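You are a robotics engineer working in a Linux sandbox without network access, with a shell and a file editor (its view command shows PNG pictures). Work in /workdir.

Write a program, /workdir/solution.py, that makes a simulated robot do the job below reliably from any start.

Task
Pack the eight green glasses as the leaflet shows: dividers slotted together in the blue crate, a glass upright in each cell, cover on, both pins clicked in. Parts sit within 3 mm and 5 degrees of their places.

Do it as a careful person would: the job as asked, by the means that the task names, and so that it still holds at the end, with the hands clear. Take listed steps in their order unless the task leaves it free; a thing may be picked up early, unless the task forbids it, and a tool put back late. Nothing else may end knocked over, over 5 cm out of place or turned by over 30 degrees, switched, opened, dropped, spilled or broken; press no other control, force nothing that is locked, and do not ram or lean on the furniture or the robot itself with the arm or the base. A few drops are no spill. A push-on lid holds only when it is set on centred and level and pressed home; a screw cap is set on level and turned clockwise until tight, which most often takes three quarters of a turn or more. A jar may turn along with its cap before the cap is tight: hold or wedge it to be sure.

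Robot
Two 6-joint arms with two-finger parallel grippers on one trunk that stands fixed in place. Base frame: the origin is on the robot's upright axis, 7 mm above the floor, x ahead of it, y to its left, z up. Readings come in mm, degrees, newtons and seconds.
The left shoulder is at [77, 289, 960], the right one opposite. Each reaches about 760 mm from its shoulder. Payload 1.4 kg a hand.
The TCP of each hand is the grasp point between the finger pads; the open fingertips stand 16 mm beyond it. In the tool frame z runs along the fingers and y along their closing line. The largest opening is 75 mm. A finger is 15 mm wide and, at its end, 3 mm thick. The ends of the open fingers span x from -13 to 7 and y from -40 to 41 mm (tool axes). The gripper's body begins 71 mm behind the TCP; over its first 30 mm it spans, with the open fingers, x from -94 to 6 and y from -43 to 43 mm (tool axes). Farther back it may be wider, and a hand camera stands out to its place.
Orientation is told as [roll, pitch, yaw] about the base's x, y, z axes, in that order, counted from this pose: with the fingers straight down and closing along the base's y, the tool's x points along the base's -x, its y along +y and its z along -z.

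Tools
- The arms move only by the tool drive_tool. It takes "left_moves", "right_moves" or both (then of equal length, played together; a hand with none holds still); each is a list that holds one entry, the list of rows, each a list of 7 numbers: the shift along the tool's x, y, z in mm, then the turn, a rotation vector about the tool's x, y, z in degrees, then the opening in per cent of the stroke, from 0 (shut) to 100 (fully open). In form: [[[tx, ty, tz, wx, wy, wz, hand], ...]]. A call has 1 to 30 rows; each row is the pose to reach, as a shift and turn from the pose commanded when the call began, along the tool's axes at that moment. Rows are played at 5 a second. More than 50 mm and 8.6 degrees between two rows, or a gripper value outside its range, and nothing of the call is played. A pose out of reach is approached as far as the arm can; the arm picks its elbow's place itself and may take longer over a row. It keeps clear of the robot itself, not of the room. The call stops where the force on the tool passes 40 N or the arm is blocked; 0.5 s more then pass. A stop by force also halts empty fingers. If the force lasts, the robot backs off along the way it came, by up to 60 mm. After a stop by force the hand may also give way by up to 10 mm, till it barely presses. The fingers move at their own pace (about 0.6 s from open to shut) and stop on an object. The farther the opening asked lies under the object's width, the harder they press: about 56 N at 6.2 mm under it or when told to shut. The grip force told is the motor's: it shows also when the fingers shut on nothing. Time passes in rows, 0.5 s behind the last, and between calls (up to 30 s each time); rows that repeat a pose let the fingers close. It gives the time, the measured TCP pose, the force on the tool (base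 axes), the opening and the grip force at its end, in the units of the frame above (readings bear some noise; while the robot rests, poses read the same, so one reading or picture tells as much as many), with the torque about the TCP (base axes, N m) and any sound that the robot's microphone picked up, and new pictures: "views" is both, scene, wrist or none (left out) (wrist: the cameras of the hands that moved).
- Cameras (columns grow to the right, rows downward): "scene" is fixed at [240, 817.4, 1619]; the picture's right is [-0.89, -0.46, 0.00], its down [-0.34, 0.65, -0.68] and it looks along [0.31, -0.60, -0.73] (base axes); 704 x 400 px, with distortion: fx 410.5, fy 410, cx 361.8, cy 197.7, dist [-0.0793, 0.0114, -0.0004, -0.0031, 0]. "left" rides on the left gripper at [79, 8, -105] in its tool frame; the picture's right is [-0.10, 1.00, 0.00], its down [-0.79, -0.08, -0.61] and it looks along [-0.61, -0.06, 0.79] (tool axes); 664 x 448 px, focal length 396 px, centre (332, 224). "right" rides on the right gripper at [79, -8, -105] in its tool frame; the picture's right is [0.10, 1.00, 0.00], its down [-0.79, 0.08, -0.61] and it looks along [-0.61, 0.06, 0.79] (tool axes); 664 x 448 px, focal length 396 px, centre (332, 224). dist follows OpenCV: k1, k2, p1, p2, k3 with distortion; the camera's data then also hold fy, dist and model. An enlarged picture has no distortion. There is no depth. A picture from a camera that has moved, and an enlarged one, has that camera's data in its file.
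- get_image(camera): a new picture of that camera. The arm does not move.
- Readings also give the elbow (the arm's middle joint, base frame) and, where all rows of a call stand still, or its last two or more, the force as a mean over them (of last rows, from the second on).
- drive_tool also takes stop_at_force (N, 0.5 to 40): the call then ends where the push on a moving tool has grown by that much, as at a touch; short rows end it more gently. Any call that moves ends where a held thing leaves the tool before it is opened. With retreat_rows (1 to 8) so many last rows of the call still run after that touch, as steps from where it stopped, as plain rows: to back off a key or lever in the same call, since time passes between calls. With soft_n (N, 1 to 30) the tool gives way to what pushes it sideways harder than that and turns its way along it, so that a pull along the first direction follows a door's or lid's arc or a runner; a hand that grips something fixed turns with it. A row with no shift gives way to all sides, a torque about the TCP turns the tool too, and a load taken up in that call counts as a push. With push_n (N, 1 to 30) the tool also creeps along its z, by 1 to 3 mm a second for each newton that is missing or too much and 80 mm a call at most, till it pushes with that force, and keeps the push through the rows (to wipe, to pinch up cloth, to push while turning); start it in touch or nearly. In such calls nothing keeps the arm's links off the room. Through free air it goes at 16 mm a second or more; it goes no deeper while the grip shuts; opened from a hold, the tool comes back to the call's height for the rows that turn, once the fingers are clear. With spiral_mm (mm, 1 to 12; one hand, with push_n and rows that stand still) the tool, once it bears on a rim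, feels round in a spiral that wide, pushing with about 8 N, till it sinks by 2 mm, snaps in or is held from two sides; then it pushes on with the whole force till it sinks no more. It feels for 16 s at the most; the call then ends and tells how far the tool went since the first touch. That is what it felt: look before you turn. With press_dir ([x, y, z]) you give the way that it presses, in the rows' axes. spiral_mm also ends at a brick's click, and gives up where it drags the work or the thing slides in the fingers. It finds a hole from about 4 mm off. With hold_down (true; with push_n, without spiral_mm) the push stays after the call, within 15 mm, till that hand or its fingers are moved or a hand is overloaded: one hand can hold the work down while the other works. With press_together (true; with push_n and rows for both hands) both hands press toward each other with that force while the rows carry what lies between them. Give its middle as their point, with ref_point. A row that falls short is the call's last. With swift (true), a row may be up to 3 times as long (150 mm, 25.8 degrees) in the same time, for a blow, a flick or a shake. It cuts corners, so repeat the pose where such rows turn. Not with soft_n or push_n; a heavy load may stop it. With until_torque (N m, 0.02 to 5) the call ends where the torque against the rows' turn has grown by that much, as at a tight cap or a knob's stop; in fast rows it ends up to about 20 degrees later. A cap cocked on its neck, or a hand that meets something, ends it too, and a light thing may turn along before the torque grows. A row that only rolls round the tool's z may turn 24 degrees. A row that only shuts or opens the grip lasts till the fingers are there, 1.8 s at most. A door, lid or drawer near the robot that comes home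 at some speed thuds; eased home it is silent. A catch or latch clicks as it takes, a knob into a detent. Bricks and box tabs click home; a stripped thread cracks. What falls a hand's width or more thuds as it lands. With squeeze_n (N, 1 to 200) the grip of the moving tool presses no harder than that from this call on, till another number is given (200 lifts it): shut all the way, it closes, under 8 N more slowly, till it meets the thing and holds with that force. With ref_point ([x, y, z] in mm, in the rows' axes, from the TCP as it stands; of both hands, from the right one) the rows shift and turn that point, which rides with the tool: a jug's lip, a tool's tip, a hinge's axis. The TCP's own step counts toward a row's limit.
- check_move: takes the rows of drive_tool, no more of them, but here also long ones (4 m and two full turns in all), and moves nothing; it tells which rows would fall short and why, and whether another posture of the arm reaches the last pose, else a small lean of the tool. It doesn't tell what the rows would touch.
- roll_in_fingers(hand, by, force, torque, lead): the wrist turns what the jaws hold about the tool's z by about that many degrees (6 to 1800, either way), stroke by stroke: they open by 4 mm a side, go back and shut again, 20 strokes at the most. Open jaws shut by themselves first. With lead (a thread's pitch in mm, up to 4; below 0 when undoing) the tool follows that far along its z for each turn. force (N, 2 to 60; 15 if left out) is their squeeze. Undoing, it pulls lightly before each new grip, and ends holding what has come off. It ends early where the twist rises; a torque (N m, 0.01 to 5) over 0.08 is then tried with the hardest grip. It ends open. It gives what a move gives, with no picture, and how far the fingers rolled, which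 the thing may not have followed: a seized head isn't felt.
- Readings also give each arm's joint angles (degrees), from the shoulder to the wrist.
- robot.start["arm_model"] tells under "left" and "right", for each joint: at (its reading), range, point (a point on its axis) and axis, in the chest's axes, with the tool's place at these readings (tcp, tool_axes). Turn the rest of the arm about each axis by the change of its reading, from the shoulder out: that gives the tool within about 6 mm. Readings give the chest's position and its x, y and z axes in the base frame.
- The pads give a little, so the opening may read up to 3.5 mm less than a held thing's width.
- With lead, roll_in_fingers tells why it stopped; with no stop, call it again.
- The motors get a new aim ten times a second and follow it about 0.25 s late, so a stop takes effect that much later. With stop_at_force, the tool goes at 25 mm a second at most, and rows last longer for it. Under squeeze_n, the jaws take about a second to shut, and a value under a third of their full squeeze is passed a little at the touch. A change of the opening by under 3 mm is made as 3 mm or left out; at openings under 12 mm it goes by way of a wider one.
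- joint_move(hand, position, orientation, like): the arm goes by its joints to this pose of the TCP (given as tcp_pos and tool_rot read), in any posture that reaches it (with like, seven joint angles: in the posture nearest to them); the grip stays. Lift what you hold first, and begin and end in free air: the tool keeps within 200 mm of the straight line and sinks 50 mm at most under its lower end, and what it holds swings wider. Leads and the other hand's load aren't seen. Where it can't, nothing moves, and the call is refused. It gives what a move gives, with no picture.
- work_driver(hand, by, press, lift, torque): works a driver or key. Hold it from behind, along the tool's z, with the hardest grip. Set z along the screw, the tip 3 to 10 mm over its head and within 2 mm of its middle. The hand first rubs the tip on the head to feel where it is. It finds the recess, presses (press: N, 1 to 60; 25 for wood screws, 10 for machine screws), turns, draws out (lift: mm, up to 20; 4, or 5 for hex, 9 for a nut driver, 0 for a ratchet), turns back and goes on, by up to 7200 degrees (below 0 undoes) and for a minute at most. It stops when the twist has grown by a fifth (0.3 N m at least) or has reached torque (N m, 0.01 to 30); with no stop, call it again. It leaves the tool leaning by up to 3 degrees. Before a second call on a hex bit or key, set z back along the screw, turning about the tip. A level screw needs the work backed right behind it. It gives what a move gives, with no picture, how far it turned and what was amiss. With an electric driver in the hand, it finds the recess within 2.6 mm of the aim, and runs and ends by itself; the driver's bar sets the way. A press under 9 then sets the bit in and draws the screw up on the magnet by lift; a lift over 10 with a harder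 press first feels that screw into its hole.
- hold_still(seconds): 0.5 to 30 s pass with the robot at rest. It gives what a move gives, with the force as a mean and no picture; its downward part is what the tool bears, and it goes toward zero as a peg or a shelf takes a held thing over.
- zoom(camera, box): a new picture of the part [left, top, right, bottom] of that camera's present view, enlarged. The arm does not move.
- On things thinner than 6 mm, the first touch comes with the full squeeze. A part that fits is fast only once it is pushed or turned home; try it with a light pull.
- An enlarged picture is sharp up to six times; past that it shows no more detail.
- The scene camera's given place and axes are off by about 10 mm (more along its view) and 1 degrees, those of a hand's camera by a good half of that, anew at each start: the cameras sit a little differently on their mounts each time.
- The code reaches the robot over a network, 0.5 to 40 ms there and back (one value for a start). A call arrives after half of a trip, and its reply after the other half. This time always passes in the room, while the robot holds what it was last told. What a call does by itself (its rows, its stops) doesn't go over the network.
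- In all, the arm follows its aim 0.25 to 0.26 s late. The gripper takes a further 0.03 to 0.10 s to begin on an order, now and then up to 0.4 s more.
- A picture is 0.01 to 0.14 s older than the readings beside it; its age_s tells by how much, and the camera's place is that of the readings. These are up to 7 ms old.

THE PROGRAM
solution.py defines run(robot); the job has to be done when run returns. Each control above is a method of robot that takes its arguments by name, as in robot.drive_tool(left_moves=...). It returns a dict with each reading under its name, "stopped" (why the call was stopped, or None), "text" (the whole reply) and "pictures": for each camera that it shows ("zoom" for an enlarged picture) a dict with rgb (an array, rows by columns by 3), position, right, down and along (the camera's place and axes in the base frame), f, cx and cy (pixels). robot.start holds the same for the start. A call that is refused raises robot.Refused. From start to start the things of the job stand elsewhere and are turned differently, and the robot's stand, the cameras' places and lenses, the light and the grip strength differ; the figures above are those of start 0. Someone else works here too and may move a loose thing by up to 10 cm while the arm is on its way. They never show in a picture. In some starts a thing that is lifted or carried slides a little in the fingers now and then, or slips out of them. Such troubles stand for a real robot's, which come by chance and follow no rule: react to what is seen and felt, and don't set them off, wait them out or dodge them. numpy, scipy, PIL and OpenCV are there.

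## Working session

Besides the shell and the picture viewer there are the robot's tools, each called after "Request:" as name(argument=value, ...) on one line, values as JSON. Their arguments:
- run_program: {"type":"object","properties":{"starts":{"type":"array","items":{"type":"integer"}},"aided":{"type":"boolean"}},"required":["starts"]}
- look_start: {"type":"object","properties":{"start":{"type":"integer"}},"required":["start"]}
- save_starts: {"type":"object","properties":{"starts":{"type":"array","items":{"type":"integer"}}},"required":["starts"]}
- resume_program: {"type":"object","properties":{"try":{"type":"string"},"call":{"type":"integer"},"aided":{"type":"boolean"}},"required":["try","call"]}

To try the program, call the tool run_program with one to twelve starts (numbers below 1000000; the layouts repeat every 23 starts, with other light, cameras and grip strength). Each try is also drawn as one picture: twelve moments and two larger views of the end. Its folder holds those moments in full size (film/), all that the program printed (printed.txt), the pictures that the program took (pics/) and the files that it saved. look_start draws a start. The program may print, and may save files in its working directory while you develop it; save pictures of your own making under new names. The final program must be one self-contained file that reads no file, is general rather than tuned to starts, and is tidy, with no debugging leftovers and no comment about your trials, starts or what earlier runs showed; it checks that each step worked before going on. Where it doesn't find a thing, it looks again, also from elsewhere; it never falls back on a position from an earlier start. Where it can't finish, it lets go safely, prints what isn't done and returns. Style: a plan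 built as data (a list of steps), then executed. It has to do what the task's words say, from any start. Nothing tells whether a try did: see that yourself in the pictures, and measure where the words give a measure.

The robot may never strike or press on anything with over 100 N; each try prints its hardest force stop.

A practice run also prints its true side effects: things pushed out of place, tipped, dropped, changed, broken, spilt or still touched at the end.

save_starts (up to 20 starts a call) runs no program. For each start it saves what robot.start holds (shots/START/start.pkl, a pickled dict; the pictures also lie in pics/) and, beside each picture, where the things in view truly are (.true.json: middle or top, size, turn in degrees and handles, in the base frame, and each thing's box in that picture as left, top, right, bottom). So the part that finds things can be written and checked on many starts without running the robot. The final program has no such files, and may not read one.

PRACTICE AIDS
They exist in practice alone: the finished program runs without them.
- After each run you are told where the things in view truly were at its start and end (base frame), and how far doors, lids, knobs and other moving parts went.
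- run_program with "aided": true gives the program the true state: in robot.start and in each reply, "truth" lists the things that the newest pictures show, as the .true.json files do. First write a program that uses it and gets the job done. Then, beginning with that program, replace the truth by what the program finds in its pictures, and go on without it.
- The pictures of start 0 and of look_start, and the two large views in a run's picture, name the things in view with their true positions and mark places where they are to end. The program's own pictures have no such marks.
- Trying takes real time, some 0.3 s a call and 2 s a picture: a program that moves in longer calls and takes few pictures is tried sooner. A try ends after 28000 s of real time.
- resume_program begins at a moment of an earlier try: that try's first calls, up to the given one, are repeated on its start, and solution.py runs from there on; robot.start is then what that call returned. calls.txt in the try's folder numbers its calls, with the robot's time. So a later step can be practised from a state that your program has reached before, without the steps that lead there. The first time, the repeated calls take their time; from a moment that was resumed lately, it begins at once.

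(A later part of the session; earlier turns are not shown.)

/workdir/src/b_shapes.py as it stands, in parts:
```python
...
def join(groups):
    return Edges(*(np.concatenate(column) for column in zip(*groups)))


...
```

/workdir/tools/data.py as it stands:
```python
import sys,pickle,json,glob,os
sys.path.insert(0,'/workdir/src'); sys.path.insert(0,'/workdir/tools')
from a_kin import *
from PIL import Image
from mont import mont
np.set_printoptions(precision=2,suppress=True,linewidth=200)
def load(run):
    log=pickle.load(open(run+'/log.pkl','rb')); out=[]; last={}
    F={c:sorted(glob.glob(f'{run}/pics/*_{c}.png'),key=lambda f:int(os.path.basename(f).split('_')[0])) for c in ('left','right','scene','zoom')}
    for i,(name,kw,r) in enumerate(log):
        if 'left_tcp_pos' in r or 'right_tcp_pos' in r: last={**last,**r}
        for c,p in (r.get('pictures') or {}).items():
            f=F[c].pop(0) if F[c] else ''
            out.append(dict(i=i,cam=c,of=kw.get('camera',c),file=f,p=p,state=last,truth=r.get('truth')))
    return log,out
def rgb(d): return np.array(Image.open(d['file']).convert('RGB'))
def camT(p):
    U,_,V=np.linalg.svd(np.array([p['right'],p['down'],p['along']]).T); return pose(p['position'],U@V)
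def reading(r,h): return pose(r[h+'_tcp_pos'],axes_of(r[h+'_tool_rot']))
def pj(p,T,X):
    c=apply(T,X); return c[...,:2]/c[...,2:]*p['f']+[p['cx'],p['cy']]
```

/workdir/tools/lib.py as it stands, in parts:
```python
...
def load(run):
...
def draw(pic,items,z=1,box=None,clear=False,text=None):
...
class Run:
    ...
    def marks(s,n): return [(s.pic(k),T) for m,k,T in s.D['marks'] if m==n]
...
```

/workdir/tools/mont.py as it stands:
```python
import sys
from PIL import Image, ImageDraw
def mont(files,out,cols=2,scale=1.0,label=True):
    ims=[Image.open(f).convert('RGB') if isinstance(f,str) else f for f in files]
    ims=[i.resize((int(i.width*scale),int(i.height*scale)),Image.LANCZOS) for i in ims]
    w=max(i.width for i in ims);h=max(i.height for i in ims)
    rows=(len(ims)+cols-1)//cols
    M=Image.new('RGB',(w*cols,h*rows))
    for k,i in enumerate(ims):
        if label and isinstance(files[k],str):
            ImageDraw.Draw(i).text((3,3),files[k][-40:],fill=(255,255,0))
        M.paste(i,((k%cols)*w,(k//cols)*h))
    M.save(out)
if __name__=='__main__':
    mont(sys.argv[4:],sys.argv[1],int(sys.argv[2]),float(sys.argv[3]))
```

```bash
cd /workdir && cat src/d_arm.py src/e_find.py
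```

```text
# ---------------------------------------------------------------- one arm

class Trouble(Exception):
    """A step did not go as planned."""


STIFFNESS = np.radians([80.0, 80.0, 80.0, 10.0, 10.0, 10.0])  # N m per degree
# What makes the hand lie elsewhere than it is read: the foot's shift and tilt, the joints' offsets,
# the sag of three joints under their load, the first joint's play and the fingers' seat.
USUAL_ERRORS = np.r_[np.zeros(11), 0.03, 0.05, 0.25, -0.75, np.zeros(6)]
ERROR_SPREAD = np.r_[[5.0] * 3, [0.6] * 2, [1.0] * 3, [3.0] * 3, 0.02, 0.03, 0.15, 0.3, [1.0] * 3, [0.4] * 3]
Sighting = namedtuple('Sighting', 'joints lag crate weight')


def weight_torques(hand, joints):
    """The arm's own weight on shoulder, elbow and wrist, in N m."""
    _, at, axes = chain(hand, joints)
    places = np.array([(at[1] + at[2]) / 2, (at[2] + at[3]) / 2, 0.25 * at[3] + 0.75 * at[4] - 55 * axes[4],
                       at[4] + 55 * axes[5]])
    weights = np.array([1.47, 0.98, 0.47, 1.1]) * 0.00981
    out = np.array([axes[1, 1], -axes[1, 0], 0.0])
    return np.array([weights[k:] @ (places[k:] - at[k + 1]) @ out for k in range(3)])


def true_pose(hand, joints, lag, errors):
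    true = joints + errors[5:11] + np.clip(lag, -0.35, 0.35) * np.r_[errors[14], [-0.08] * 5]
    true[1:4] += errors[11:14] * weight_torques(hand, joints)
    foot = pose(ARM_FOOT[hand] + errors[:3], turn((errors[3], errors[4], 0))) @ pose(-ARM_FOOT[hand])
    return foot @ forward(hand, true) @ nudge(errors[15:])


def camera_pose(data):
    left, _, right = np.linalg.svd(np.array([data['right'], data['down'], data['along']]).T)
    return pose(data['position'], left @ right)


def eased(length):
    """Shares of a way that is `length` full rows long, with a gentle start and end."""
    steps = np.r_[0.4, np.ones(max(0, math.ceil(length - 1.1))), 0.5, 0.2] if length > 0.6 else np.ones(1)
    return np.cumsum(steps) / steps.sum()


class Arm:
    """Moves one hand to true poses in the room and takes its pictures."""

    def __init__(self, robot, hand):
        self.robot, self.hand = robot, hand
        self.errors, self.room = USUAL_ERRORS.copy(), np.eye(4)
        self.read(robot.start)
        self.aim, self.opening = self.reading, self.width
        self.told_mount = inverse(self.reading) @ camera_pose(robot.start['pictures'][hand])
        self.mount = self.told_mount
        self.greys = []
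        self.held, self.hold = None, np.eye(4)

    def read(self, reply):
        self.reading = pose(reply[self.hand + '_tcp_pos'], axes_of(reply[self.hand + '_tool_rot']))
        self.width = reply[self.hand + '_gripper_width']
        self.heard = reply.get('text', '')

    @property
    def joints(self):
        return backward(self.hand, self.reading)[0]

    @property
    def lag(self):
        return backward(self.hand, self.aim)[0] - self.joints

    @property
    def tool(self):
        return self.room @ true_pose(self.hand, self.joints, self.lag, self.errors)

    def tool_at(self, joints):
        return self.room @ true_pose(self.hand, joints, np.zeros(6), self.errors)

    def reach(self, tools):
        """Roughly the joints for many true poses, and the room left to the arm's limits."""
        foot = self.room @ pose(ARM_FOOT[self.hand] + self.errors[:3], turn((*self.errors[3:5], 0)))
        offsets = self.errors[5:11] + np.r_[0, self.errors[11:14] * [10, 5, 0.5], 0, 0]
        return backward(self.hand, pose(ARM_FOOT[self.hand]) @ inverse(foot) @ tools, offsets)

    def joints_for(self, goal):
        joints = self.reach(goal)[0]
        for _ in range(3):
            joints = joints + self.reach(goal)[0] - self.reach(self.tool_at(joints))[0]
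        return joints

    def jump(self, aim):
        """Goes by the joints, in free air; after it the commanded pose is known exactly."""
        self.read(self.robot.joint_move(hand=self.hand, position=aim[:3, 3].tolist(),
                                        orientation=rpy_of(aim).tolist()))
        self.aim = aim

    def play(self, aims, **options):
        """Commands these poses, one to a row."""
        path = [self.aim]
        for aim in aims:
            start, step = path[-1], difference(path[-1], aim)
            parts = max(1, math.ceil(max(np.linalg.norm(step[:3]) / 48, np.linalg.norm(step[3:]) / 8.3)))
            path += [start @ nudge(step * (k + 1) / parts) for k in range(parts)]
        opening = float(np.clip(100 * self.opening / STROKE, 0, 100))
        for first in range(1, len(path), 30):
            rows = [difference(self.aim, aim).tolist() + [opening] for aim in path[first:first + 30]]
            reply = self.robot.drive_tool(**{self.hand + '_moves': [rows]}, **options)
            self.read(reply)
            self.aim = path[first:first + 30][-1]
            if reply['stopped']:
                self.aim = self.reading
                raise Trouble(f'the {self.hand} arm was stopped: {reply["stopped"]}')

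    def follow(self, way):
        self.play([forward(self.hand, joints) for joints in way])

    def slide(self, goal, pace=12.0, trim=0.0):
        """Goes straight to a true pose, `pace` mm a row; `trim` is added to the joints' commands."""
        start = self.tool_at(backward(self.hand, self.aim)[0] - trim)
        step = difference(start, goal)
        length = max(np.linalg.norm(step[:3]) / pace, np.linalg.norm(step[3:]) / 5)
        self.follow([self.joints_for(start @ nudge(step * share)) + trim for share in eased(length)])

    def grip(self, width, **options):
        rows = 2 + int(abs(width - self.width) / 20)
        self.opening = width
        self.play([self.aim] * rows, **options)

    def picture(self, box=None):
        if box is None:
            data = self.robot.get_image(camera=self.hand)['pictures'][self.hand]
            self.reading = camera_pose(data) @ inverse(self.told_mount)
            grey = np.median(np.asarray(data['rgb'])[-10:, 260:400].reshape(-1, 3), 0) + 1.0
            self.greys.append(grey / grey.mean())
        else:
            data = self.robot.zoom(camera=self.hand, box=box)['pictures']['zoom']
        picture = Picture(data, self.tool @ self.mount, 1 / np.median(self.greys, 0))
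        picture.hide([apply(self.tool, hull) for hull in gripper_hulls(self.width)])
        return picture

    def find_fingers(self):
        """Learns from the open fingers' outline how the camera sits on the hand."""
        picture = self.picture()
        picture.eye, picture.clear[:] = self.told_mount, 1
        edges = finger_edges(self.width)
        starts = [pose(self.told_mount[:3, :3] @ offset)
                  for offset in itertools.product((0, -4, 4), (0, -4, 4), (0, -10, 10))]
        for start in starts:
            found = fit([picture], lambda eye: edges, np.eye(4), (8, 8, 8, 0.3, 0.3, 0.3), (16, 10, 6, 3, 2), start)
            if found.share > 0.82:
                self.mount = inverse(found.frame) @ self.told_mount
                return True
        return False

    def sighting(self, seen, spread):
        """A record of the crate's pose in the camera's frame, from where the arm is now."""
        spread = spread * 0.5 + np.diag([0.3, 0.3, 0.3, 0.06, 0.06, 0.06]) ** 2
        return Sighting(self.joints, self.lag, self.mount @ seen, np.linalg.cholesky(np.linalg.inv(spread)).T)

    def calibrate(self, sightings):
        """Finds the arm's errors with which all sightings show one level crate; gives it and their misses."""
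        def seen(errors):
            return [true_pose(self.hand, s.joints, s.lag, errors) @ s.crate for s in sightings]

        first = levelled(seen(self.errors)[-1])

        def crate(x):
            return first @ nudge([*x[-4:-1], 0, 0, x[-1]])

        def misses(x):
            return [difference(facing(crate(x), frame), frame) for frame in seen(USUAL_ERRORS + x[:-4] * ERROR_SPREAD)]

        def cost(x):
            return np.concatenate([s.weight @ miss for s, miss in zip(sightings, misses(x))] + [x[:-4]])

        def lengths(costs):
            return np.linalg.norm(costs[:6 * len(sightings)].reshape(-1, 6), axis=1)

        x = np.r_[(self.errors - USUAL_ERRORS) / ERROR_SPREAD, np.zeros(4)]
        for robust in (False, False, True, True):
            now = cost(x)
            slopes = np.array([(cost(x + step) - now) / 0.01 for step in 0.01 * np.eye(len(x))]).T
            trust = np.ones(len(now))
            if robust:
                trust[:6 * len(sightings)] = np.repeat(1 / np.hypot(1, lengths(now) / 5), 6)
            x -= np.linalg.lstsq(slopes * trust[:, None], now * trust, rcond=None)[0]
        self.errors = USUAL_ERRORS + x[:-4] * ERROR_SPREAD
        return crate(x), lengths(cost(x))

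# ---------------------------------------------------------------- finding things

class Grid:
    """Level cells over the reach of the arms."""

    def __init__(self, cell):
        self.cell, self.corner = cell, np.array([100.0, -900.0])
        self.xy = np.stack(np.meshgrid(np.arange(100, 920, cell), np.arange(-900, 900, cell), indexing='ij'), -1)

    def level(self, height):
        return np.concatenate([self.xy, np.full(self.xy.shape[:2] + (1,), height)], -1).astype(np.float32)

    def at(self, values, points):
        cells = (np.asarray(points)[..., :2] - self.corner) / self.cell
        return sample(values.astype(np.float32), cells[..., ::-1])

    def flatten(self, picture, image, height):
        """The image as it would lie on a level plane, and where that plane is seen."""
        local = inverse(picture.eye)
        lens = np.array([[picture.focal, 0, picture.centre[0]], [0, picture.focal, picture.centre[1]], [0, 0, 1]])
        warp = lens @ np.c_[local[:3, 1] * self.cell, local[:3, 0] * self.cell, apply(local, [*self.corner, height])]
        flat, seen = (cv2.warpPerspective(np.float32(source), warp, self.xy.shape[1::-1],
                                          flags=cv2.WARP_INVERSE_MAP | cv2.INTER_LINEAR)
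                      for source in (image, picture.clear))
        seen *= apply(local, self.level(height))[..., 2] > 0
        return flat * seen, seen


COARSE, FINE = Grid(4.0), Grid(2.0)


def best_fit(fits, enough):
    """The best of these fits, or the first that is good enough."""
    best = None
    for found in fits:
        if best is None or found.share > best.share:
            best = found
        if best.share > enough:
            break
    return best


def find_crate(picture, table, shape, slack):
    """The best fit of the crate; `slack` is how many degrees the camera may be off."""
    blue, seen = COARSE.flatten(picture, mask(picture, 'blue'), table + 30)
    votes = blue - 0.4 * seen
    spots = np.stack(np.meshgrid(*[np.arange(-50, 51) * COARSE.cell] * 2, indexing='ij'), -1)
    guesses = []
    for yaw in range(0, 180, 6):
        beyond = (abs(spots @ turn((0, 0, yaw))[:2, :2]) - [CRATE_LENGTH, CRATE_WIDTH]).max(-1)
        score = cv2.filter2D(votes, -1, np.float32(2 * (beyond < 0)) - (beyond < 16), borderType=cv2.BORDER_CONSTANT)
        best = np.unravel_index(score.argmax(), score.shape)
        guesses.append((score[best], shift(*COARSE.xy[best], table) @ spin(z=yaw)))
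    score, guess = max(guesses, key=lambda pair: pair[0])
    if score < 400:
        return None
    toward = unit(picture.eye[:3, 3] - guess[:3, 3])
    freedom = (40, 40, 40, slack, slack, 10)
    starts = (pose(nearer * toward) @ guess @ shift(along) @ spin(z=yaw)
              for yaw, nearer, along in itertools.product((0, -5, 5), (0, -22, 22), (0, -18, 18)))
    found = best_fit((fit([picture], shape, guess, freedom, (20, 14, 10, 7, 5, 3.5, 2.5, 2.5), start)
                      for start in starts), 0.86)
    return found if found.share > 0.72 and found.count > 90 else None


def footprint(picture, image, heights):
    """The cells over which the image is set at all these heights, as far as they are seen."""
    layers = [FINE.flatten(picture, image, height) for height in heights]
    return (np.all([(flat > 0.5) | (seen < 0.9) for flat, seen in layers], 0)
            & (np.sum([flat > 0.5 for flat, _ in layers], 0) > len(heights) / 2)).astype(np.uint8)


def patches(cells, least):
    """Middle, heading, length and width of each patch of at least this many cells."""
    count, labels, sizes, _ = cv2.connectedComponentsWithStats(cells)
    for label in range(1, count):
        if sizes[label, cv2.CC_STAT_AREA] >= least:
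            middle, (a, b), angle = cv2.minAreaRect(np.float32(FINE.xy[labels == label]))
            yield middle, angle if a > b else angle + 90, max(a, b), min(a, b)


def find_dividers(kind, picture, table):
    yellow = cv2.dilate(mask(picture, 'yellow'), np.ones((3, 3)))
    cells = cv2.dilate(footprint(picture, yellow, table + BOARD + np.array([12, 24, 36])), np.ones((5, 5)))
    length = 2 * kind.hull[:, 0].max()
    for middle, yaw, seen, _ in patches(cells, 120):
        if 0.55 * length < seen < length + 45:
            guess = shift(*middle, table + BOARD) @ spin(z=yaw)
            yield best_fit((fit([picture], kind.shape, guess @ shift(side * (seen - 8 - length) / 2),
                                (10, 8, 3, 1.5, 0.7, 4)) for side in (0, -1, 1)), 0.85)


def find_covers(kind, picture, table):
    cells = footprint(picture, mask(picture, 'blue'), table + BOARD + np.array([47, 53, 59]))
    for middle, yaw, length, width in patches(cells, 60):
        if 45 < length < 100 and width < 36:
            guess = shift(*middle, table + BOARD) @ spin(z=yaw)
            yield best_fit((fit([picture], kind.shape, guess @ spin(z=off), (8, 8, 5, 2, 2, 6), (16, 11, 7, 4, 2.5))
                            for off in (0, -5, 5)), 0.8)


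def find_glasses(kind, picture, table):
    outlines, _ = cv2.findContours(cv2.morphologyEx(mask(picture, 'green'), cv2.MORPH_CLOSE, np.ones((9, 9))),
                                   cv2.RETR_EXTERNAL, cv2.CHAIN_APPROX_SIMPLE)
    green = cv2.drawContours(np.zeros_like(picture.clear), outlines, -1, 1, -1)
    tint = picture.colours(np.stack(np.meshgrid(*map(np.arange, green.shape[::-1])), -1))[..., 3]
    ridge = cv2.GaussianBlur(np.clip(cv2.morphologyEx(cv2.GaussianBlur(tint, (0, 0), 0.8), cv2.MORPH_TOPHAT,
                                                      np.ones((7, 7))) / 14 - 0.3, 0, 1), (0, 0), 1.5)
    depth = cv2.GaussianBlur(cv2.distanceTransform(footprint(picture, green, table + np.array([20, 40, 60])),
                                                   cv2.DIST_L2, 5), (0, 0), 1.5) * FINE.cell
    stances = [shift(z=33 + lift) for lift in (0, BOARD)]
    stances += [shift(z=38) @ spin(z=way) @ spin(y=lean) for lean in (11, 22) for way in range(0, 360, 30)]
    stances = np.array([shift(x, y) @ stance @ shift(z=-33) for x in range(-12, 13, 2) for y in range(-12, 13, 2)
                        for stance in stances])
    rims, bodies, beside = (np.einsum('nij,mj->nmi', stances[:, :3, :3], points) + stances[:, None, :3, 3] for points in
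                            (GLASS_RIM.points[::2], ring([(10, 15)]), ring([(0, 27)])))
    for cell in np.argwhere((depth > 10) & (depth >= ndimage.maximum_filter(depth, 19))):
        foot = np.array([*FINE.xy[tuple(cell)], table])
        score = sum(weight * sample(image, picture.project(points + foot)).mean(1) for weight, image, points in
                    ((1, ridge, rims), (0.2, green, bodies), (-0.2, green, beside)))
        upright = stances[:, 2, 2] > 0.999
        picks = [np.where(upright, score, -1).argmax(), *np.argsort(np.where(upright, 1, -score))[:3]]
        yield best_fit((fit([picture], kind.shape, pose(foot) @ stances[k],
                            (5, 5, 4, 1, 1, 1) if upright[k] else (7, 7, 3, 8, 8, 1), (6, 4, 2.5, 2.5))
                        for k in picks), 0.8)


PIN_CORE = ring([(2, 2), (9, 2), (40, 9)])


def find_pins(kind, picture, table):
    red = cv2.morphologyEx(mask(picture, 'red'), cv2.MORPH_OPEN, np.ones((3, 3))) * picture.clear
    count, _, sizes, centres = cv2.connectedComponentsWithStats(red)
    for area, ray in zip(sizes[1:, cv2.CC_STAT_AREA], picture.rays(centres[1:])):
        def place(height):
            return picture.eye[:3, 3] + ray * (table + height - picture.eye[2, 3]) / ray[2]

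        scale = picture.focal / np.linalg.norm(place(20) - picture.eye[:3, 3])
        if ray[2] < -0.3 and 200 < area / scale ** 2 < 1500:
            lying = [pose(place(15)) @ spin(z=way) @ spin(y=lean) @ shift(z=-27)
                     for way in range(0, 360, 15) for lean in (87, 67, 107)]
            lying.sort(key=lambda guess: -sample(red, picture.project(apply(guess, PIN_CORE))).mean())
            guesses = [(guess, (4, 5, 5, 10, 8, 1)) for guess in lying[:3]]
            guesses.append((pose(place(34)) @ shift(z=-30), (5, 5, 5, 2, 2, 1)))
            yield best_fit((fit([picture], kind.shape, guess, freedom, (5 * scale, 3 * scale, 3, 2.5))
                            for guess, freedom in guesses), 0.95)


FINDERS = {LONG: find_dividers, SHORT: find_dividers, COVER: find_covers, GLASS: find_glasses, PIN: find_pins}


def find(kind, pictures, table, known=()):
    """The things of this kind that the pictures show besides the known ones, the surest first."""
    scored = []
    for picture in pictures:
        for found in FINDERS[kind](kind, picture, table):
            seen = picture.sees(apply(found.frame, kind.hull)).mean()
            if found.share > 0.55 and found.count > 24 and seen > 0.45:
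                scored.append((found.share + 0.5 * seen, found.frame))
    things = []
    for _, frame in sorted(scored, key=lambda pair: -pair[0]):
        thing = Thing(kind, frame)
        if not any(other.contains(thing.middle) for other in [*known, *things] if FINDERS.get(other.kind) is FINDERS[kind]):
            things.append(thing)
    return things
```

```bash
cd /workdir && cat src/f_bench.py src/g_job.py exp/dev.py exp/e8.py tools/lib.py
```

```text
# ---------------------------------------------------------------- the bench and the ways over it

Block = namedtuple('Block', 'frame half round')


def block(frame, low, high, is_round=False):
    low, high = np.array(low, float), np.array(high, float)
    return Block(frame @ pose((low + high) / 2), (high - low) / 2, is_round)


ROBOT_TOP = block(np.eye(4), (-100, -495, 800), (128, 495, 895))


def gaps(blocks, balls):
    """For each group of balls (x, y, z, radius), its distance from the nearest block."""
    points, least = balls[..., :3], np.full(balls.shape[:-1], 200.0)
    low, high = points.reshape(-1, 3).min(0), points.reshape(-1, 3).max(0)
    for frame, half, is_round in blocks:
        if (np.maximum(low - frame[:3, 3], frame[:3, 3] - high) > abs(frame[:3, :3]) @ half + 80).any():
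            continue
        beyond = abs((points - frame[:3, 3]) @ frame[:3, :3])
        if is_round:
            beyond[..., 0], beyond[..., 1] = np.hypot(beyond[..., 0], beyond[..., 1]), 0
        beyond -= half
        least = np.minimum(least, np.sqrt((np.maximum(beyond, 0) ** 2).sum(-1)) + np.minimum(beyond.max(-1), 0))
    return (least - balls[..., 3]).min(-1)


def hand_balls(hand, tools, width, carried=None):
    """The balls of hand and wrist, and of what is carried, at many tool poses."""
    local = gripper_balls(round(width))
    if carried is not None:
        local = np.r_[local, carried]
    points = np.einsum('nij,mj->nmi', tools[:, :3, :3], local[:, :3]) + tools[:, None, :3, 3]
    palm = tools[:, :3, 3] - TOOL_SIDE * tools[:, :3, 0] - TOOL_LENGTH * tools[:, :3, 2]
    motor = palm - 62 * unit(np.cross(np.cross(UP, palm - ARM_FOOT[hand]), tools[:, :3, 2]))
    radii = np.tile(np.r_[local[:, 3], 38.0], (len(tools), 1))
    return np.concatenate([np.concatenate([points, motor[:, None]], 1), radii[..., None]], -1)


class Bench:
    """What is known of the table and the things on it."""

    def __init__(self):
        self.table = ARM_FOOT['left'][2] - 220.0  # only to aim the first looks; then it is measured
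        self.things = []
        self.clutter = []
        self.unseen(480.0)

    def unseen(self, middle):
        """Until the things are found, the hands keep well over the table and away from its back."""
        level = shift(z=self.table)
        self.clutter = [block(level, (150, -900, 0), (1000, 900, 95)),
                        block(level, (middle + 170, -900, 0), (1200, 900, 330))]

    def of(self, *kinds):
        return [thing for thing in self.things if thing.kind in kinds]

    def blocks(self, skip=()):
        solid = [ROBOT_TOP, block(shift(z=self.table), (150, -1000, -40), (1200, 1000, 0))] + self.clutter
        for thing in self.things:
            if thing not in skip:
                solid += [block(thing.frame, *part) for part in thing.kind.bulk]
        return solid

    def clearance(self, arm, tools, width=None, skip=()):
        carried = None
        if arm.held and arm.held not in skip:
            points = apply(arm.hold, arm.held.kind.hull)
            carried = np.c_[points, np.zeros(len(points))]
        balls = hand_balls(arm.hand, tools, arm.width if width is None else width, carried)
        return gaps(self.blocks((*skip, arm.held)), balls)

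    def travel(self, arm, goal):
        """Takes the hand to a true pose, in an arc over whatever is in the way."""
        start, end = backward(arm.hand, arm.aim)[0], arm.joints_for(goal)
        time = np.linspace(0, 1, 41)[:, None]
        options = []
        for arc in (0, 4, 9, 15, 23):
            share = np.clip((time - 0.1) / 0.8, 0, 1) if arc else time
            rise = np.sin(np.pi / 2 * np.clip(3 * np.minimum(time, 1 - time), 0, 1))
            way = start + (end - start) * share ** 2 * (3 - 2 * share) + arc * rise * [0, -1, 0, 1, 0, 0]
            way = np.clip(way, np.minimum(JOINT_LOW, np.minimum(start, end)), np.maximum(JOINT_HIGH, np.maximum(start, end)))
            tools = np.array([arm.tool_at(joints) for joints in way])
            free = self.clearance(arm, tools)
            gone = np.r_[0, np.cumsum(np.linalg.norm(np.diff(tools[:, :3, 3], axis=0), axis=1))]
            wanted = np.minimum(22, np.minimum(free[0] + 0.3 * gone, free[-1] + 0.3 * (gone[-1] - gone)) - 3)
            options.append(((wanted - free).max(), arc, way, tools))
            if options[-1][0] <= 0:
                break
        _, _, way, tools = min(options, key=lambda option: option[0] + 0.1 * option[1])
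        steps = np.array([difference(a, b) for a, b in zip(tools, tools[1:])])
        rows = np.maximum(np.linalg.norm(steps[:, :3], axis=1) / (30 if arm.held else 42),
                          np.linalg.norm(steps[:, 3:], axis=1) / 8)
        rows = np.r_[0, np.cumsum(rows + 1e-6)]
        arm.follow([[np.interp(share * rows[-1], rows, joint) for joint in way.T] for share in eased(rows[-1])]
                   + [end])

    def views(self, arm, points, distances, direction=UP, leans=(0, 12, 24, 36), pixel=(0, -95)):
        """Free tool poses that look at the points: the poses, their joints, the share seen and the lean."""
        target = np.mean(points, 0)
        sight = unit([*pixel, 396.0])
        aiming = pose(axes=Rotation.align_vectors([-UP], [sight])[0].as_matrix()) @ inverse(arm.mount)
        base = pose(target, Rotation.align_vectors([unit(direction)], [UP])[0].as_matrix())
        rolls = np.array([spin(z=roll) for roll in range(0, 360, 15)])
        seats = [(lean, base @ spin(z=around) @ spin(y=lean) @ shift(z=distance)) for distance in distances
                 for lean in leans for around in range(0, 360, 45 if lean else 360)]
        tools = np.concatenate([seat @ rolls @ aiming for _, seat in seats])
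        lean = np.repeat([lean for lean, _ in seats], len(rolls))
        joints, room = arm.reach(tools)
        good = np.flatnonzero((room > 4) & (abs(joints[:, 0]) < 95) & (joints[:, 1] > -25) & (joints[:, 2] < 140))
        if len(good):
            good = good[self.clearance(arm, tools[good]) > 22]
        blank = Picture({'rgb': np.zeros((448, 664, 3), np.uint8), 'f': 396.0, 'cx': 332, 'cy': 224}, arm.mount, 1)
        blank.hide(gripper_hulls(arm.width) + ([apply(arm.hold, arm.held.kind.hull)] if arm.held else []), 12)
        blank.clear[:14] = 0
        local = np.einsum('nmj,nji->nmi', points - tools[good, None, :3, 3], tools[good, :3, :3])
        return tools[good], joints[good], blank.sees(local).mean(-1), lean[good]

    def look(self, arm, points, distances, direction=UP, **options):
        """A picture of the points from the handiest place that shows them well."""
        tools, joints, share, lean = self.views(arm, points, distances, direction, **options)
        if not len(tools):
            raise Trouble(f'the {arm.hand} hand finds no place to look from')
        self.travel(arm, tools[np.argmin(0.3 * lean - 60 * share + 0.08 * abs(joints - arm.joints).max(1))])
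        return arm.picture()

# ---------------------------------------------------------------- getting to know the scene

CRATE_POINTS = np.array([(x, y, LEDGE) for x in np.linspace(-1, 1, 7) * CRATE_LENGTH for y in (-CRATE_WIDTH, CRATE_WIDTH)])
REST = {'left': forward('left', [75, 5, 100, 75, 0, 0]), 'right': forward('right', [-75, 5, 100, 75, 0, 0])}


class Job:
    def __init__(self, robot):
        self.robot = robot
        self.arms = {hand: Arm(robot, hand) for hand in HANDS}
        self.bench = Bench()
        self.busy = None

    def use(self, hand):
        """The arm that works next; the other one goes to rest."""
        arm = self.arms[hand]
        if self.busy not in (None, arm):
            self.rest(self.busy)
        self.busy = arm
        return arm

    def rest(self, arm):
        self.bench.travel(arm, arm.tool_at(backward(arm.hand, REST[arm.hand])[0]))
        self.busy = None

    def wake(self):
        for arm in self.arms.values():
            arm.jump(arm.reading)
            self.rest(arm)

    def search_crate(self, arm, near=None):
        spots = [(450, 0), (450, 220), (450, -220), (350, 0), (560, 0), (400, 400), (400, -400)]
        for x, y in ([] if near is None else [near[:2, 3]]) + spots:
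            picture = self.bench.look(arm, apply(shift(x, y, self.bench.table) @ spin(z=90), CRATE_POINTS), (430,))
            found = find_crate(picture, self.bench.table, EMPTY_CRATE, 6)
            if found:
                return picture, found
        raise Trouble('the crate is not to be seen')

    def calibrate(self, arm, near=None):
        """Looks at the crate from many sides to learn where this hand and its camera truly are."""
        picture, found = self.search_crate(arm, near)
        fingers, sightings, visited = False, [], []
        for _ in range(30):
            if found:
                seen = inverse(picture.eye) @ found.frame
                fingers = fingers or arm.find_fingers()
                crate = levelled(found.frame)
            if found and fingers:
                sightings.append(arm.sighting(seen, found.spread))
                crate, misses = arm.calibrate(sightings)
                if len(sightings) > 5 and misses.max() > 9:
                    del sightings[misses.argmax()]
                elif len(sightings) == 10:
                    return crate
            visited.append(arm.joints)
            tools, joints, share, _ = self.bench.views(arm, apply(crate, CRATE_POINTS), (250, 310, 380),
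                                                       leans=(0, 15, 30, 42))
            novelty = np.min([np.linalg.norm((joints - old) * [2, 1, 0.7, 1, 1, 0.4], axis=1) for old in visited], 0)
            merit = novelty + 150 * np.minimum(share, 0.85) - 0.25 * abs(joints - arm.joints).max(1)
            self.bench.travel(arm, tools[merit.argmax()])
            picture = arm.picture()
            found = fit([picture], EMPTY_CRATE, crate, (8, 8, 8, 2, 2, 2), (8, 5, 3.5, 2.5, 2.5))
            if found.share < 0.8:
                found = find_crate(picture, crate[2, 3], EMPTY_CRATE, 4)
        raise Trouble(f'the {arm.hand} arm could not be calibrated')


# ======== development harness (not part of the final program)
import pickle, time, sys, traceback
np.set_printoptions(precision=1,suppress=True,linewidth=220)
DEV=dict(pics=[],calls=[],truth=None,t=0.,n=0,marks=[])
def say(*a): print('[%d %.0fs p%d]'%(DEV['n'],DEV['t'],len(DEV['pics'])-1),*a,flush=True)
class Rec:
    def __init__(s,robot): s.r=robot; s.start=robot.start; s.Refused=robot.Refused; DEV['truth']=robot.start.get('truth')
    def __getattr__(s,name):
        def f(**kw):
            DEV['n']+=1
            try: r=getattr(s.r,name)(**kw)
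            except s.Refused as e: say('REFUSED',name,e); raise
            DEV['t']=r.get('time_s',DEV['t'])
            if r.get('pictures'): DEV['truth']=r.get('truth')
            DEV['calls'].append((name,kw,{k:v for k,v in r.items() if k not in('pictures','truth')}))
            extra=[l for l in r.get('text','').split('\n') if l and not l.startswith(('time_s','left_','right_','chest')) and 'joints allow' not in l]
            if name in('drive_tool','joint_move','hold_still') and (extra or r.get('stopped')): say('TEXT',name,r.get('stopped'),' | '.join(extra)[:300])
            return r
        return f
_picture=Arm.picture
def _pic(self,box=None):
    p=_picture(self,box); p.k=len(DEV['pics'])
    DEV['pics'].append(dict(cam=self.hand if box is None else 'zoom',hand=self.hand,eye=p.eye.copy(),gains=p.gains,f=p.focal,c=p.centre,clear=cv2.imencode('.png',p.clear)[1],truth=DEV['truth'],
        tool=self.tool,hold=self.hold.copy(),held=self.held and self.held.kind.name,width=self.width,n=DEV['n'],t=DEV['t']))
    return p
Arm.picture=_pic
_cal=Arm.calibrate
def _calib(self,S):
    C,m=_cal(self,S)
    if len(S)>=10 or m.max()>9: say('cal',self.hand,C[:3,3],'%.1f'%heading(C),m,self.errors if len(S)>=10 else '')
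    return C,m
Arm.calibrate=_calib
def true_things(name): return [t for t in DEV['truth'] or [] if name in t['name']]
_run=globals().get('run')
def run(robot):
    old=sys.stdout; sys.stdout=open('out.txt','w'); t=time.process_time()
    try: (globals().get('experiment') or _run)(Rec(robot))
    except Exception: traceback.print_exc(file=sys.stdout); print(traceback.format_exc()[-400:],file=old)
    finally:
        say('cpu %.0f'%(time.process_time()-t)); pickle.dump(DEV,open('dev.pkl','wb')); sys.stdout.close(); sys.stdout=old
def experiment(R):
    J=Job(R); J.wake(); B=J.bench
    R.get_image(camera='scene'); TR=list(DEV['truth']); DEV['start_truth']=TR
    def TT(n): return [pose((*t['centre'][:2],t['foot_top_z'][0]),turn((0,0,t['yaw']))) for t in TR if n in t['name']]
    def zoom(arm,p,X,k):
        u=p.project(X); w,h=664/k,448/k; l=float(np.clip(u[0]-w/2,0,664-w)); t=float(np.clip(u[1]-h/2,0,448-h)); return arm.picture([l,t,l+w,t+h])
    def mark(n,p,T=None): DEV['marks'].append((n,p.k,T))
    for h in HANDS:
        A=J.use(h); C=J.calibrate(A); T=TT('blue glass')[0]; say(h,'crate error',difference(facing(T,C),C)); A.room=facing(T,C)@inverse(C); B.table=T[2,3]; B.unseen(T[0,3]+40)
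        s=1 if h=='left' else -1
        A.grip(0)
        for dx,dy in ((-60,0),(-90,230),(70,230),(70,430),(-90,430)):
            mark('survey',B.look(A,np.array([[T[0,3]+dx,T[1,3]+s*dy,B.table]]),(440,),pixel=(0,-55)))
        A.grip(75)
        if h=='left':
            for n,T,pts,zs in (('long',TT('long div')[0],corners((-126,0,0),(126,0,40)),[(-110,0,25),(0,0,25),(64,0,25)]),('short',max(TT('short div'),key=lambda F:F[1,3]),corners((-58,0,0),(58,0,40)),[(0,0,20)]),
                               ('cover',TT('cover')[0],corners((-165,-66,0),(165,66,47)),[(0,0,55),(-150,0,0)]),('crate',T,CRATE_POINTS,[(0,-55,35),(-124,0,35)])):
                for d in ((0,0,1),(-.2,.7,1)):
                    p=B.look(A,apply(T,pts),(260,330),d); mark(n,p,T)
                    for X in zs: mark(n+'z',zoom(A,p,apply(T,X),3.5),T)
        else:
            for T in TT('dessert')[:4]+TT('pin'):
                p=B.look(A,apply(T,corners((-25,-25,0),(25,25,66))),(230,280),(-.3,0,1)); mark('close',p,T); mark('closez',zoom(A,p,apply(T,(0,0,20)),2.5),T)
    J.rest(A)
import sys,pickle,json,glob,os,time
os.environ.setdefault('OMP_NUM_THREADS','1'); os.environ.setdefault('OPENBLAS_NUM_THREADS','1')
sys.path.insert(0,'/workdir/tools')
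for _f in sorted(glob.glob('/workdir/src/*.py')): exec(compile(open(_f).read(),_f,'exec'))
from PIL import Image
from mont import mont
np.set_printoptions(precision=2,suppress=True,linewidth=200)
def load(run):
    log=pickle.load(open(run+'/log.pkl','rb')); out=[]; last={}
    F={c:sorted(glob.glob(f'{run}/pics/*_{c}.png'),key=lambda f:int(os.path.basename(f).split('_')[0])) for c in ('left','right','scene','zoom')}
    for i,(name,kw,r) in enumerate(log):
        if 'left_tcp_pos' in r or 'right_tcp_pos' in r: last={**last,**r}
        for c,p in (r.get('pictures') or {}).items():
            f=F[c].pop(0) if F[c] else ''
            out.append(dict(i=i,cam=c,of=kw.get('camera',c),file=f,p=p,state=last,truth=r.get('truth')))
    return log,out
def rgb(d): return np.array(Image.open(d['file']).convert('RGB'))
def camT(p):
    U,_,V=np.linalg.svd(np.array([p['right'],p['down'],p['along']]).T); return pose(p['position'],U@V)
def draw(pic,items,z=1,box=None,clear=False,text=None):
    im=np.clip(as_float(pic),0,255).astype(np.uint8)
    if clear: im=np.where(pic.clear[...,None]>0,im,im//2+np.uint8([60,0,60]))
    l,t,r,b=box or (0,0,664,448)
    v=cv2.resize(im[t:b,l:r],None,fx=z,fy=z,interpolation=cv2.INTER_CUBIC)
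    for k,(shape,T) in enumerate(items):
        e=shape(apply(inverse(T),pic.eye[:3,3])); X=apply(T,e.points)
        for u in pic.project(X):
            x,y=((u-[l,t]+.5)*z-.5).round().astype(int)
            if 0<=x<v.shape[1] and 0<=y<v.shape[0]: v[y:y+2,x:x+2]=(255,0,255) if e.cue[0]!=RED else (0,255,255)
    if text: cv2.putText(v,text,(4,14),0,.5,(255,255,0),1)
    return Image.fromarray(v)
def drawfit(pic,shape,T,size=(664,448),reach=2.5,text=None,pad=12):
    e=shape(apply(inverse(T),pic.eye[:3,3]));X=apply(T,e.points);vis=pic.sees(X);U=pic.project(X)[vis]
    if not len(U): U=pic.project(X)
    lo=np.maximum(U.min(0)-pad,0);hi=np.minimum(U.max(0)+pad,[664,448]);z=min(np.array(size)/np.maximum(hi-lo,10))
    v=cv2.warpAffine(np.clip(as_float(pic),0,255).astype(np.uint8),np.array([[z,0,-lo[0]*z],[0,z,-lo[1]*z]]),size,flags=cv2.INTER_CUBIC)
    s=seek_edges(pic,shape,T,reach);good=set()
    if s: er,_=misfit(pic,T,*s[:3]);good={tuple(x) for x in s[0][abs(er)<.4*reach]}
    for u,x in zip(U,e.points[vis]):
        a,b=((u-lo)*z).round().astype(int);v[max(b-1,0):b+1,max(a-1,0):a+1]=(0,255,0) if tuple(x) in good else (255,0,255)
    if text: cv2.putText(v,text,(4,14),0,.45,(255,255,0),1)
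    return Image.fromarray(v)
class Run:
    def __init__(s,run):
        s.run=run if '/' in run else sorted(glob.glob(f'runs/*_start{run}'))[-1]; s.D=pickle.load(open(s.run+'/dev.pkl','rb')); s.P=s.D['pics']
        F={c:sorted(glob.glob(f'{s.run}/pics/*_{c}.png'),key=lambda f:int(os.path.basename(f).split('_')[0])) for c in ('left','right','zoom')}
        for c in F:
            mine=[d for d in s.P if d['cam']==c]
            fs=F[c][len(F[c])-len(mine):] if len(F[c])>=len(mine) else F[c][(c!='zoom'):]
            for d,f in zip(mine,fs): d['file']=f
    def pic(s,k):
        d=s.P[k]; p=Picture(dict(rgb=rgb(d),f=d['f'],cx=d['c'][0]+.5,cy=d['c'][1]+.5),d['eye'],d['gains']); p.clear=cv2.imdecode(d['clear'],0); p.d=d; p.k=k; return p
    def marks(s,n): return [(s.pic(k),T) for m,k,T in s.D['marks'] if m==n]
def plane(p,T,o,a,b,ra,rb,z,step=5):
    A,Bv=np.meshgrid(np.arange(*ra,1/z),np.arange(rb[1],rb[0],-1/z)); X=np.array(o)+A[...,None]*np.array(a)+Bv[...,None]*np.array(b)
    v=np.clip(sample(as_float(p),p.project(apply(T,X)),cv2.INTER_CUBIC),0,255).astype(np.uint8)
    for x in range(-(-int(ra[0])//step)*step,int(ra[1]),step):
        i=int(round((x-ra[0])*z))
        if x%(2*step)==0: cv2.putText(v,str(x),(i-10,10),0,.35,(0,255,255),1)
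        for y in range(-(-int(rb[0])//step)*step,int(rb[1]),step):
            j=int(round((rb[1]-y)*z)); v[j:j+2,i:i+2]=(255,0,255)
            if y%(2*step)==0: cv2.putText(v,str(y),(0,j+4),0,.35,(0,255,255),1)
    return Image.fromarray(v)
```

View /workdir/start0/pics/000_scene.png

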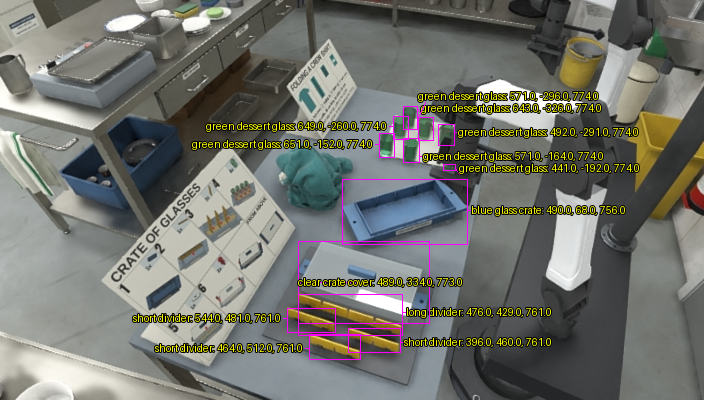

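```bash
cd /workdir && ls runs view shots | head -150; cat tools/reach.py; cat tools/t_find.py; python - <<'E'
import json,glob
for f in sorted(glob.glob('shots/0/pics/*scene*true.json')):
    for t in json.load(open(f)): print(t)
E
```

```text
runs:
002_start0
004_start0
005_start10
005_start19
005_start2
005_start3
006_start3
007_start3
008_start2
009_start1
009_start11
009_start13
009_start14
009_start15
009_start4
009_start6
009_start7
010_start2
011_start3
012_start8
013_start3

shots:
0
1
10
11
12
13
14
15
16
17
18
19
2
23
24
3
38
4
46
5
6
7
8
9

view:
a.png
b.png
c.png
from data import *
import itertools
def tr(s): 
    out=json.load(open(f'shots/{s}/pics/000_scene.true.json'))['things']
    for c in ('left','right'):
        for t in json.load(open(f'shots/{s}/pics/000_{c}.true.json'))['things']:
            if all(t['centre']!=o['centre'] for o in out): out.append(t)
    return out
def T_(t,top=True): return pose((*t['centre'][:2],t['foot_top_z'][1 if top else 0]),turn((0,0,t['yaw'])))
D=pose(axes=FINGERS_DOWN)
def fam(offs,leans,flips=(0,180)):
    k=list(itertools.product(offs,leans,flips)); return np.array([shift(o)@spin(0,0,f)@spin(0,l,0)@D for o,l,f in k]),np.array(k)
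LE=range(-50,51,5)
FL,FS,FC,FG=fam(range(-100,101,20),LE),fam(range(-44,45,11),LE),fam((-20,0,20),LE),fam((0,),LE,range(0,360,10))
def ok(h,T,G): return (backward(h,T@G)[1]>1)&(backward(h,shift(z=45)@T@G)[1]>1)
def need(h,A,B,F):
    m=ok(h,A,F[0])&(ok(h,B,F[0])|ok(h,B@spin(z=180),F[0])); 
    if not m.any(): return 99
    return abs(F[1][m][:,1]).min()
def gl(h,A):
    m=ok(h,A,FG[0]); return set(FG[1][m][:,1])
def ev(t,C):
    L=T_([a for a in t if 'long div' in a['name']][0]); S=[L@shift(75,42),L@shift(-75,42),L@shift(0,84)]
    cov=[a for a in t if 'cover' in a['name']]; V=T_(cov[0]) if cov else L@shift(0,-96,20)
    N=np.array([[need('left',s,C@shift(x,0,56)@spin(z=90),FS) for x in (-64,0,64)] for s in S])
    sh=min((sorted([N[i,p[i]] for i in range(3)])[::-1] for p in itertools.permutations(range(3))))
    mn=lambda s:min([abs(a) for a in s],default=99)
    cells=sorted([mn(gl('right',C@shift(x,y,68))) for x in (-96,-32,32,96) for y in (-30,30)])
    pins=[''.join(h[0] for h in HANDS if 45 in gl(h,C@shift(x,0,55))) +'/'+''.join(h[0] for h in HANDS if -50 in gl(h,C@shift(x,0,55))) for x in (-152,152)]
    return need('left',L,C@shift(z=56),FL),sh,need('left',V,C@shift(z=100),FC),cells[-3:],sorted(mn(gl('right',T_(a))) for a in t if 'dessert' in a['name'])[-3:],pins
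if __name__=='__main__':
  for s in range(20):
    t=tr(s); c=[a for a in t if 'blue glass' in a['name']][0]
    try: print(s,c['centre'][:2],c['yaw'],*[np.array(x) for x in ev(t,T_(c,False))])
    except IndexError: print(s,'missing')
from t_crate import *
def surveys():
    R=Run('runs/013_start3');TR=R.D['start_truth'];yield '013',[p for p,_ in R.marks('survey')],TR
    cal=pickle.load(open('/tmp/cal009.pkl','rb'))
    for run in sorted(glob.glob('runs/009*')):
        log,ds=load(run);pics=[];TR=[]
        for h in HANDS:
            A=FakeArm(log,ds,h);A.errors,A.mount,C=cal[run,h];dd=[d for d in ds if d['cam']==h and d['i']>0]
            c=[t for t in dd[7]['truth'] if 'blue glass' in t['name']][0];A.room=pose(np.array(c['centre'])-[0,0,23]-C[:3,3])
            for d in dd[:4]:
                pics.append(A.at(d).picture());TR+=[t for t in d['truth'] if all(np.linalg.norm(np.subtract(t['centre'],o['centre']))>3 for o in TR)]
        yield run,pics,TR
def report(pics,TR,table=None):
    table=table or [t for t in TR if 'blue glass' in t['name']][0]['foot_top_z'][0];out=[];known=[]
    for kind,n in ((LONG,'long div'),(SHORT,'short div'),(COVER,'cover'),(GLASS,'dessert'),(PIN,'pin')):
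        t0=time.time();TH=find(kind,pics,table,known);known+=TH;F=[t.frame for t in TH];tt=[t for t in TR if n in t['name']];s=''
        for f in F:
            d=[np.linalg.norm(apply(f,kind.middle)-t['centre']) for t in tt];k=np.argmin(d);e=apply(f,kind.middle)-tt[k]['centre'];s+=' %.0f,%.0f'%(np.hypot(*e[:2]),e[2])+('(%d/%d)'%(tilt(f),tt[k]['tilt']) if max(tilt(f),tt[k]['tilt'])>3 else '');out.append((kind.shape,f))
        print(' |',n,len(F),'/',len(tt),s,'%.1fs'%(time.time()-t0),end='')
    print();return out
if __name__=='__main__':
    for name,pics,TR in surveys(): print(name,end='');report(pics,TR)
time_s
things
```

```bash
cd /workdir && python - <<'E'
import json,glob,numpy as np
def tr(s): 
    out=json.load(open(f'shots/{s}/pics/000_scene.true.json'))['things']
    for c in ('left','right'):
        for t in json.load(open(f'shots/{s}/pics/000_{c}.true.json'))['things']:
            if all(t['centre']!=o['centre'] for o in out): out.append(t)
    return out
print(tr(0)[:2])
print(set(t['name'] for s in range(20) for t in tr(s)))
for s in range(20):
    T=tr(s); f=lambda n:' '.join('(%d,%d,%d|%d%s)'%(*t['centre'][:2],t['foot_top_z'][0],t['yaw'],'/%d'%t['tilt'] if t['tilt']>3 else '') for t in T if n in t['name'])
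    print(s,'C',f('blue glass'),'L',f('long'),'P',f('pin'),'S',f('shirt'),'G',' '.join('(%d,%d%s)'%(*t['centre'][:2],'/%d'%t['tilt'] if t['tilt']>3 else '') for t in T if 'dessert' in t['name']))
E
python - <<'E'
import sys; sys.path.insert(0,'/workdir/tools')
from lib import *
R=Run('runs/013_start3')
ims=[draw(p,[]) for p,_ in R.marks('survey')[5:9]]+[draw(p,[]) for p,_ in R.marks('close')[3:6]]+[draw(p,[]) for p,_ in R.marks('closez')[4:6]]
import inspect; print(inspect.getsource(mont))
mont('view/a.png',3,0.8,ims) if False else None
import pickle; pickle.dump(ims,open('/tmp/ims.pkl','wb'))
E
```

```text
[{'name': 'blue glass crate', 'centre': [490.0, 68.0, 756.0], 'size': [331.0, 135.0, 46.0], 'yaw': -131.0, 'tilt': 0, 'foot_top_z': [733.0, 779.0], 'box': [342, 179, 467, 244]}, {'name': 'long divider', 'centre': [476.0, 429.0, 761.0], 'size': [252.0, 3.0, 40.0], 'yaw': 8.0, 'tilt': 0, 'foot_top_z': [741.0, 781.0], 'box': [298, 294, 402, 335]}]
{'blue glass crate', 'green dessert glass', 'clear crate cover', 'long divider', 'short divider', 'red locking pin', 'glass board'}
0 C (490,68,733|-131) L (476,429,741|8) P (497,-341,739|116/87) (568,-346,739|95/87) S  G (651,-152) (649,-260) (643,-326) (571,-164) (571,-296) (441,-192) (431,-327) (492,-291)
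1 C (477,-85,732|0) L (543,263,740|-7) P (316,-344,724|169/67) (276,-366,728|137/87) S  G (560,-362) (584,-269) (536,-539) (461,-257) (482,-379) (451,-517) (401,-343) (392,-423)
2 C (444,17,745|1) L (444,423,753|7) P (521,-380,751|12/87) (441,-391,750|-132/87) S  G (516,-111) (584,-268) (629,-361) (501,-216) (517,-316) (343,-309/19) (386,-186) (425,-285)
3 C (387,21,743|82) L (383,391,751|7) P (550,-349,746|12/87) (348,-406,746|-136/87) S  G (551,-202) (576,-270) (619,-353/16) (471,-209) (477,-288) (484,-368) (391,-215) (358,-302)
4 C (397,205,739|55) L (308,545,747|14) P (466,-207,748|-76) (405,-69,743|91/87) S  G (562,-17) (582,-95) (632,-188) (482,15/19) (504,-115) (524,-192) (327,-90/16) (385,-152)
5 C (432,-42,734|-179) L (445,365,742|-4) P (366,-412,743|-92) (306,-410,743|-92) S  G (511,-257) (523,-323) (530,-423) (521,-182) (380,-335) (426,-414) (329,-223) (264,-332/18)
6 C (488,59,731|176) L (562,354,739|-9) P (277,-336,735|-107/87) (343,-284,736|-40/87) S  G (513,-258) (495,-336) (529,-424/22) (459,-181/11) (417,-319) (407,-409) (374,-203) (271,-225/21)
7 C (469,109,731|6) L (420,432,739|5) P (363,-235,737|115/87) (444,-325,737|17/87) S  G (569,-84) (595,-243) (650,-317) (451,-81) (524,-229) (508,-336) (422,-197) (439,-276)
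8 C (398,163,740|7) L (318,538,748|11) P (496,-237,745|-58/87) (323,-80,736|-140/111) S  G (554,-34) (574,-111) (563,-222) (476,-54) (497,-131) (427,-146) (399,-74) (333,-150/20)
9 C (417,-93,747|-143) L (504,255,755|-14) P (155,-497,741|-154/87) (285,-320,753|0/87) S  G (480,-365) (458,-442) (436,-519) (352,-334) (381,-420) (376,-490) (234,-397) (298,-444)
10 C (426,0,737|93) L (392,373,745|5) P (456,-397,746|-82) (432,-344,742|-63/87) S  G (598,-220) (584,-299) (603,-384) (494,-230) (504,-309) (527,-410) (425,-287) (341,-315/22)
11 C (513,107,734|171) L (441,444,742|16) P (514,-143,739|-23/87) (469,-363,731|-146/87) S  G (597,-62) (683,-255) (727,-116/16) (594,-143) (611,-221) (457,-275/24) (456,-166) (532,-238)
12 C (491,45,742|-96) L (516,406,750|-5) P (352,-349,751|-97) (264,-354,748|-115/87) S  G (529,-191) (501,-287) (512,-366) (431,-197) (422,-277) (412,-356) (322,-149) (323,-286)
13 C (484,236,733|149) L (420,583,741|15) P (395,-195,731|130/94) (431,-194,742|-79) S  G (596,2) (632,-68) (627,-155) (526,10) (551,-87) (549,-171) (410,1) (433,-93)
14 C (425,174,742|117) L (403,535,750|12) P (525,-246,746|-71/87) (481,-140,745|155/87) S  G (614,-34) (632,-112) (650,-190) (536,-53) (554,-131) (572,-208) (458,-71) (386,-127/20)
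15 C (538,-241,739|144) L (614,148,747|-13) P (560,-598,744|-12/87) (310,-481,737|16/87) S  G (586,-461) (568,-539) (409,-368/21) (515,-431) (490,-520) (472,-598) (316,-545/19) (412,-502)
16 C (422,201,742|-33) L (365,566,750|17) P (479,-193,751|-82) (577,-182,748|-75/87) S  G (595,-14) (606,-94) (638,-161) (516,-26) (527,-105) (375,-65) (437,-37) (402,-169)
17 C (482,-47,734|129) L (494,349,742|0) P (501,-424,739|135/87) (402,-416,731|169/118) S  G (620,-284) (626,-352) (652,-429) (537,-282) (546,-362) (556,-441) (419,-301) (467,-371)
18 C (463,153,743|-1) L (381,513,751|15) P (426,-116,748|119/87) (434,-222,748|-67/87) S  G (624,0/15) (631,-138) (705,-216/18) (524,-61) (560,-139) (593,-244) (390,-53/15) (475,-172)
19 C (427,33,738|-177) L (444,381,746|6) P (331,-258,740|-132/87) (264,-402,732|-164/87) S  G (575,-231) (557,-156) (575,-399) (478,-223) (478,-316) (482,-396) (332,-185/14) (360,-312)
def mont(files,out,cols=2,scale=1.0,label=True):
    ims=[Image.open(f).convert('RGB') if isinstance(f,str) else f for f in files]
    ims=[i.resize((int(i.width*scale),int(i.height*scale)),Image.LANCZOS) for i in ims]
    w=max(i.width for i in ims);h=max(i.height for i in ims)
    rows=(len(ims)+cols-1)//cols
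    M=Image.new('RGB',(w*cols,h*rows))
    for k,i in enumerate(ims):
        if label and isinstance(files[k],str):
            ImageDraw.Draw(i).text((3,3),files[k][-40:],fill=(255,255,0))
        M.paste(i,((k%cols)*w,(k//cols)*h))
    M.save(out)
```

```bash
cd /workdir && python - <<'E'
import sys,pickle; sys.path.insert(0,'/workdir/tools')
from mont import mont
ims=pickle.load(open('/tmp/ims.pkl','rb'))
mont(ims,'view/a.png',3,0.85)
E
```

```text
(no output)
```

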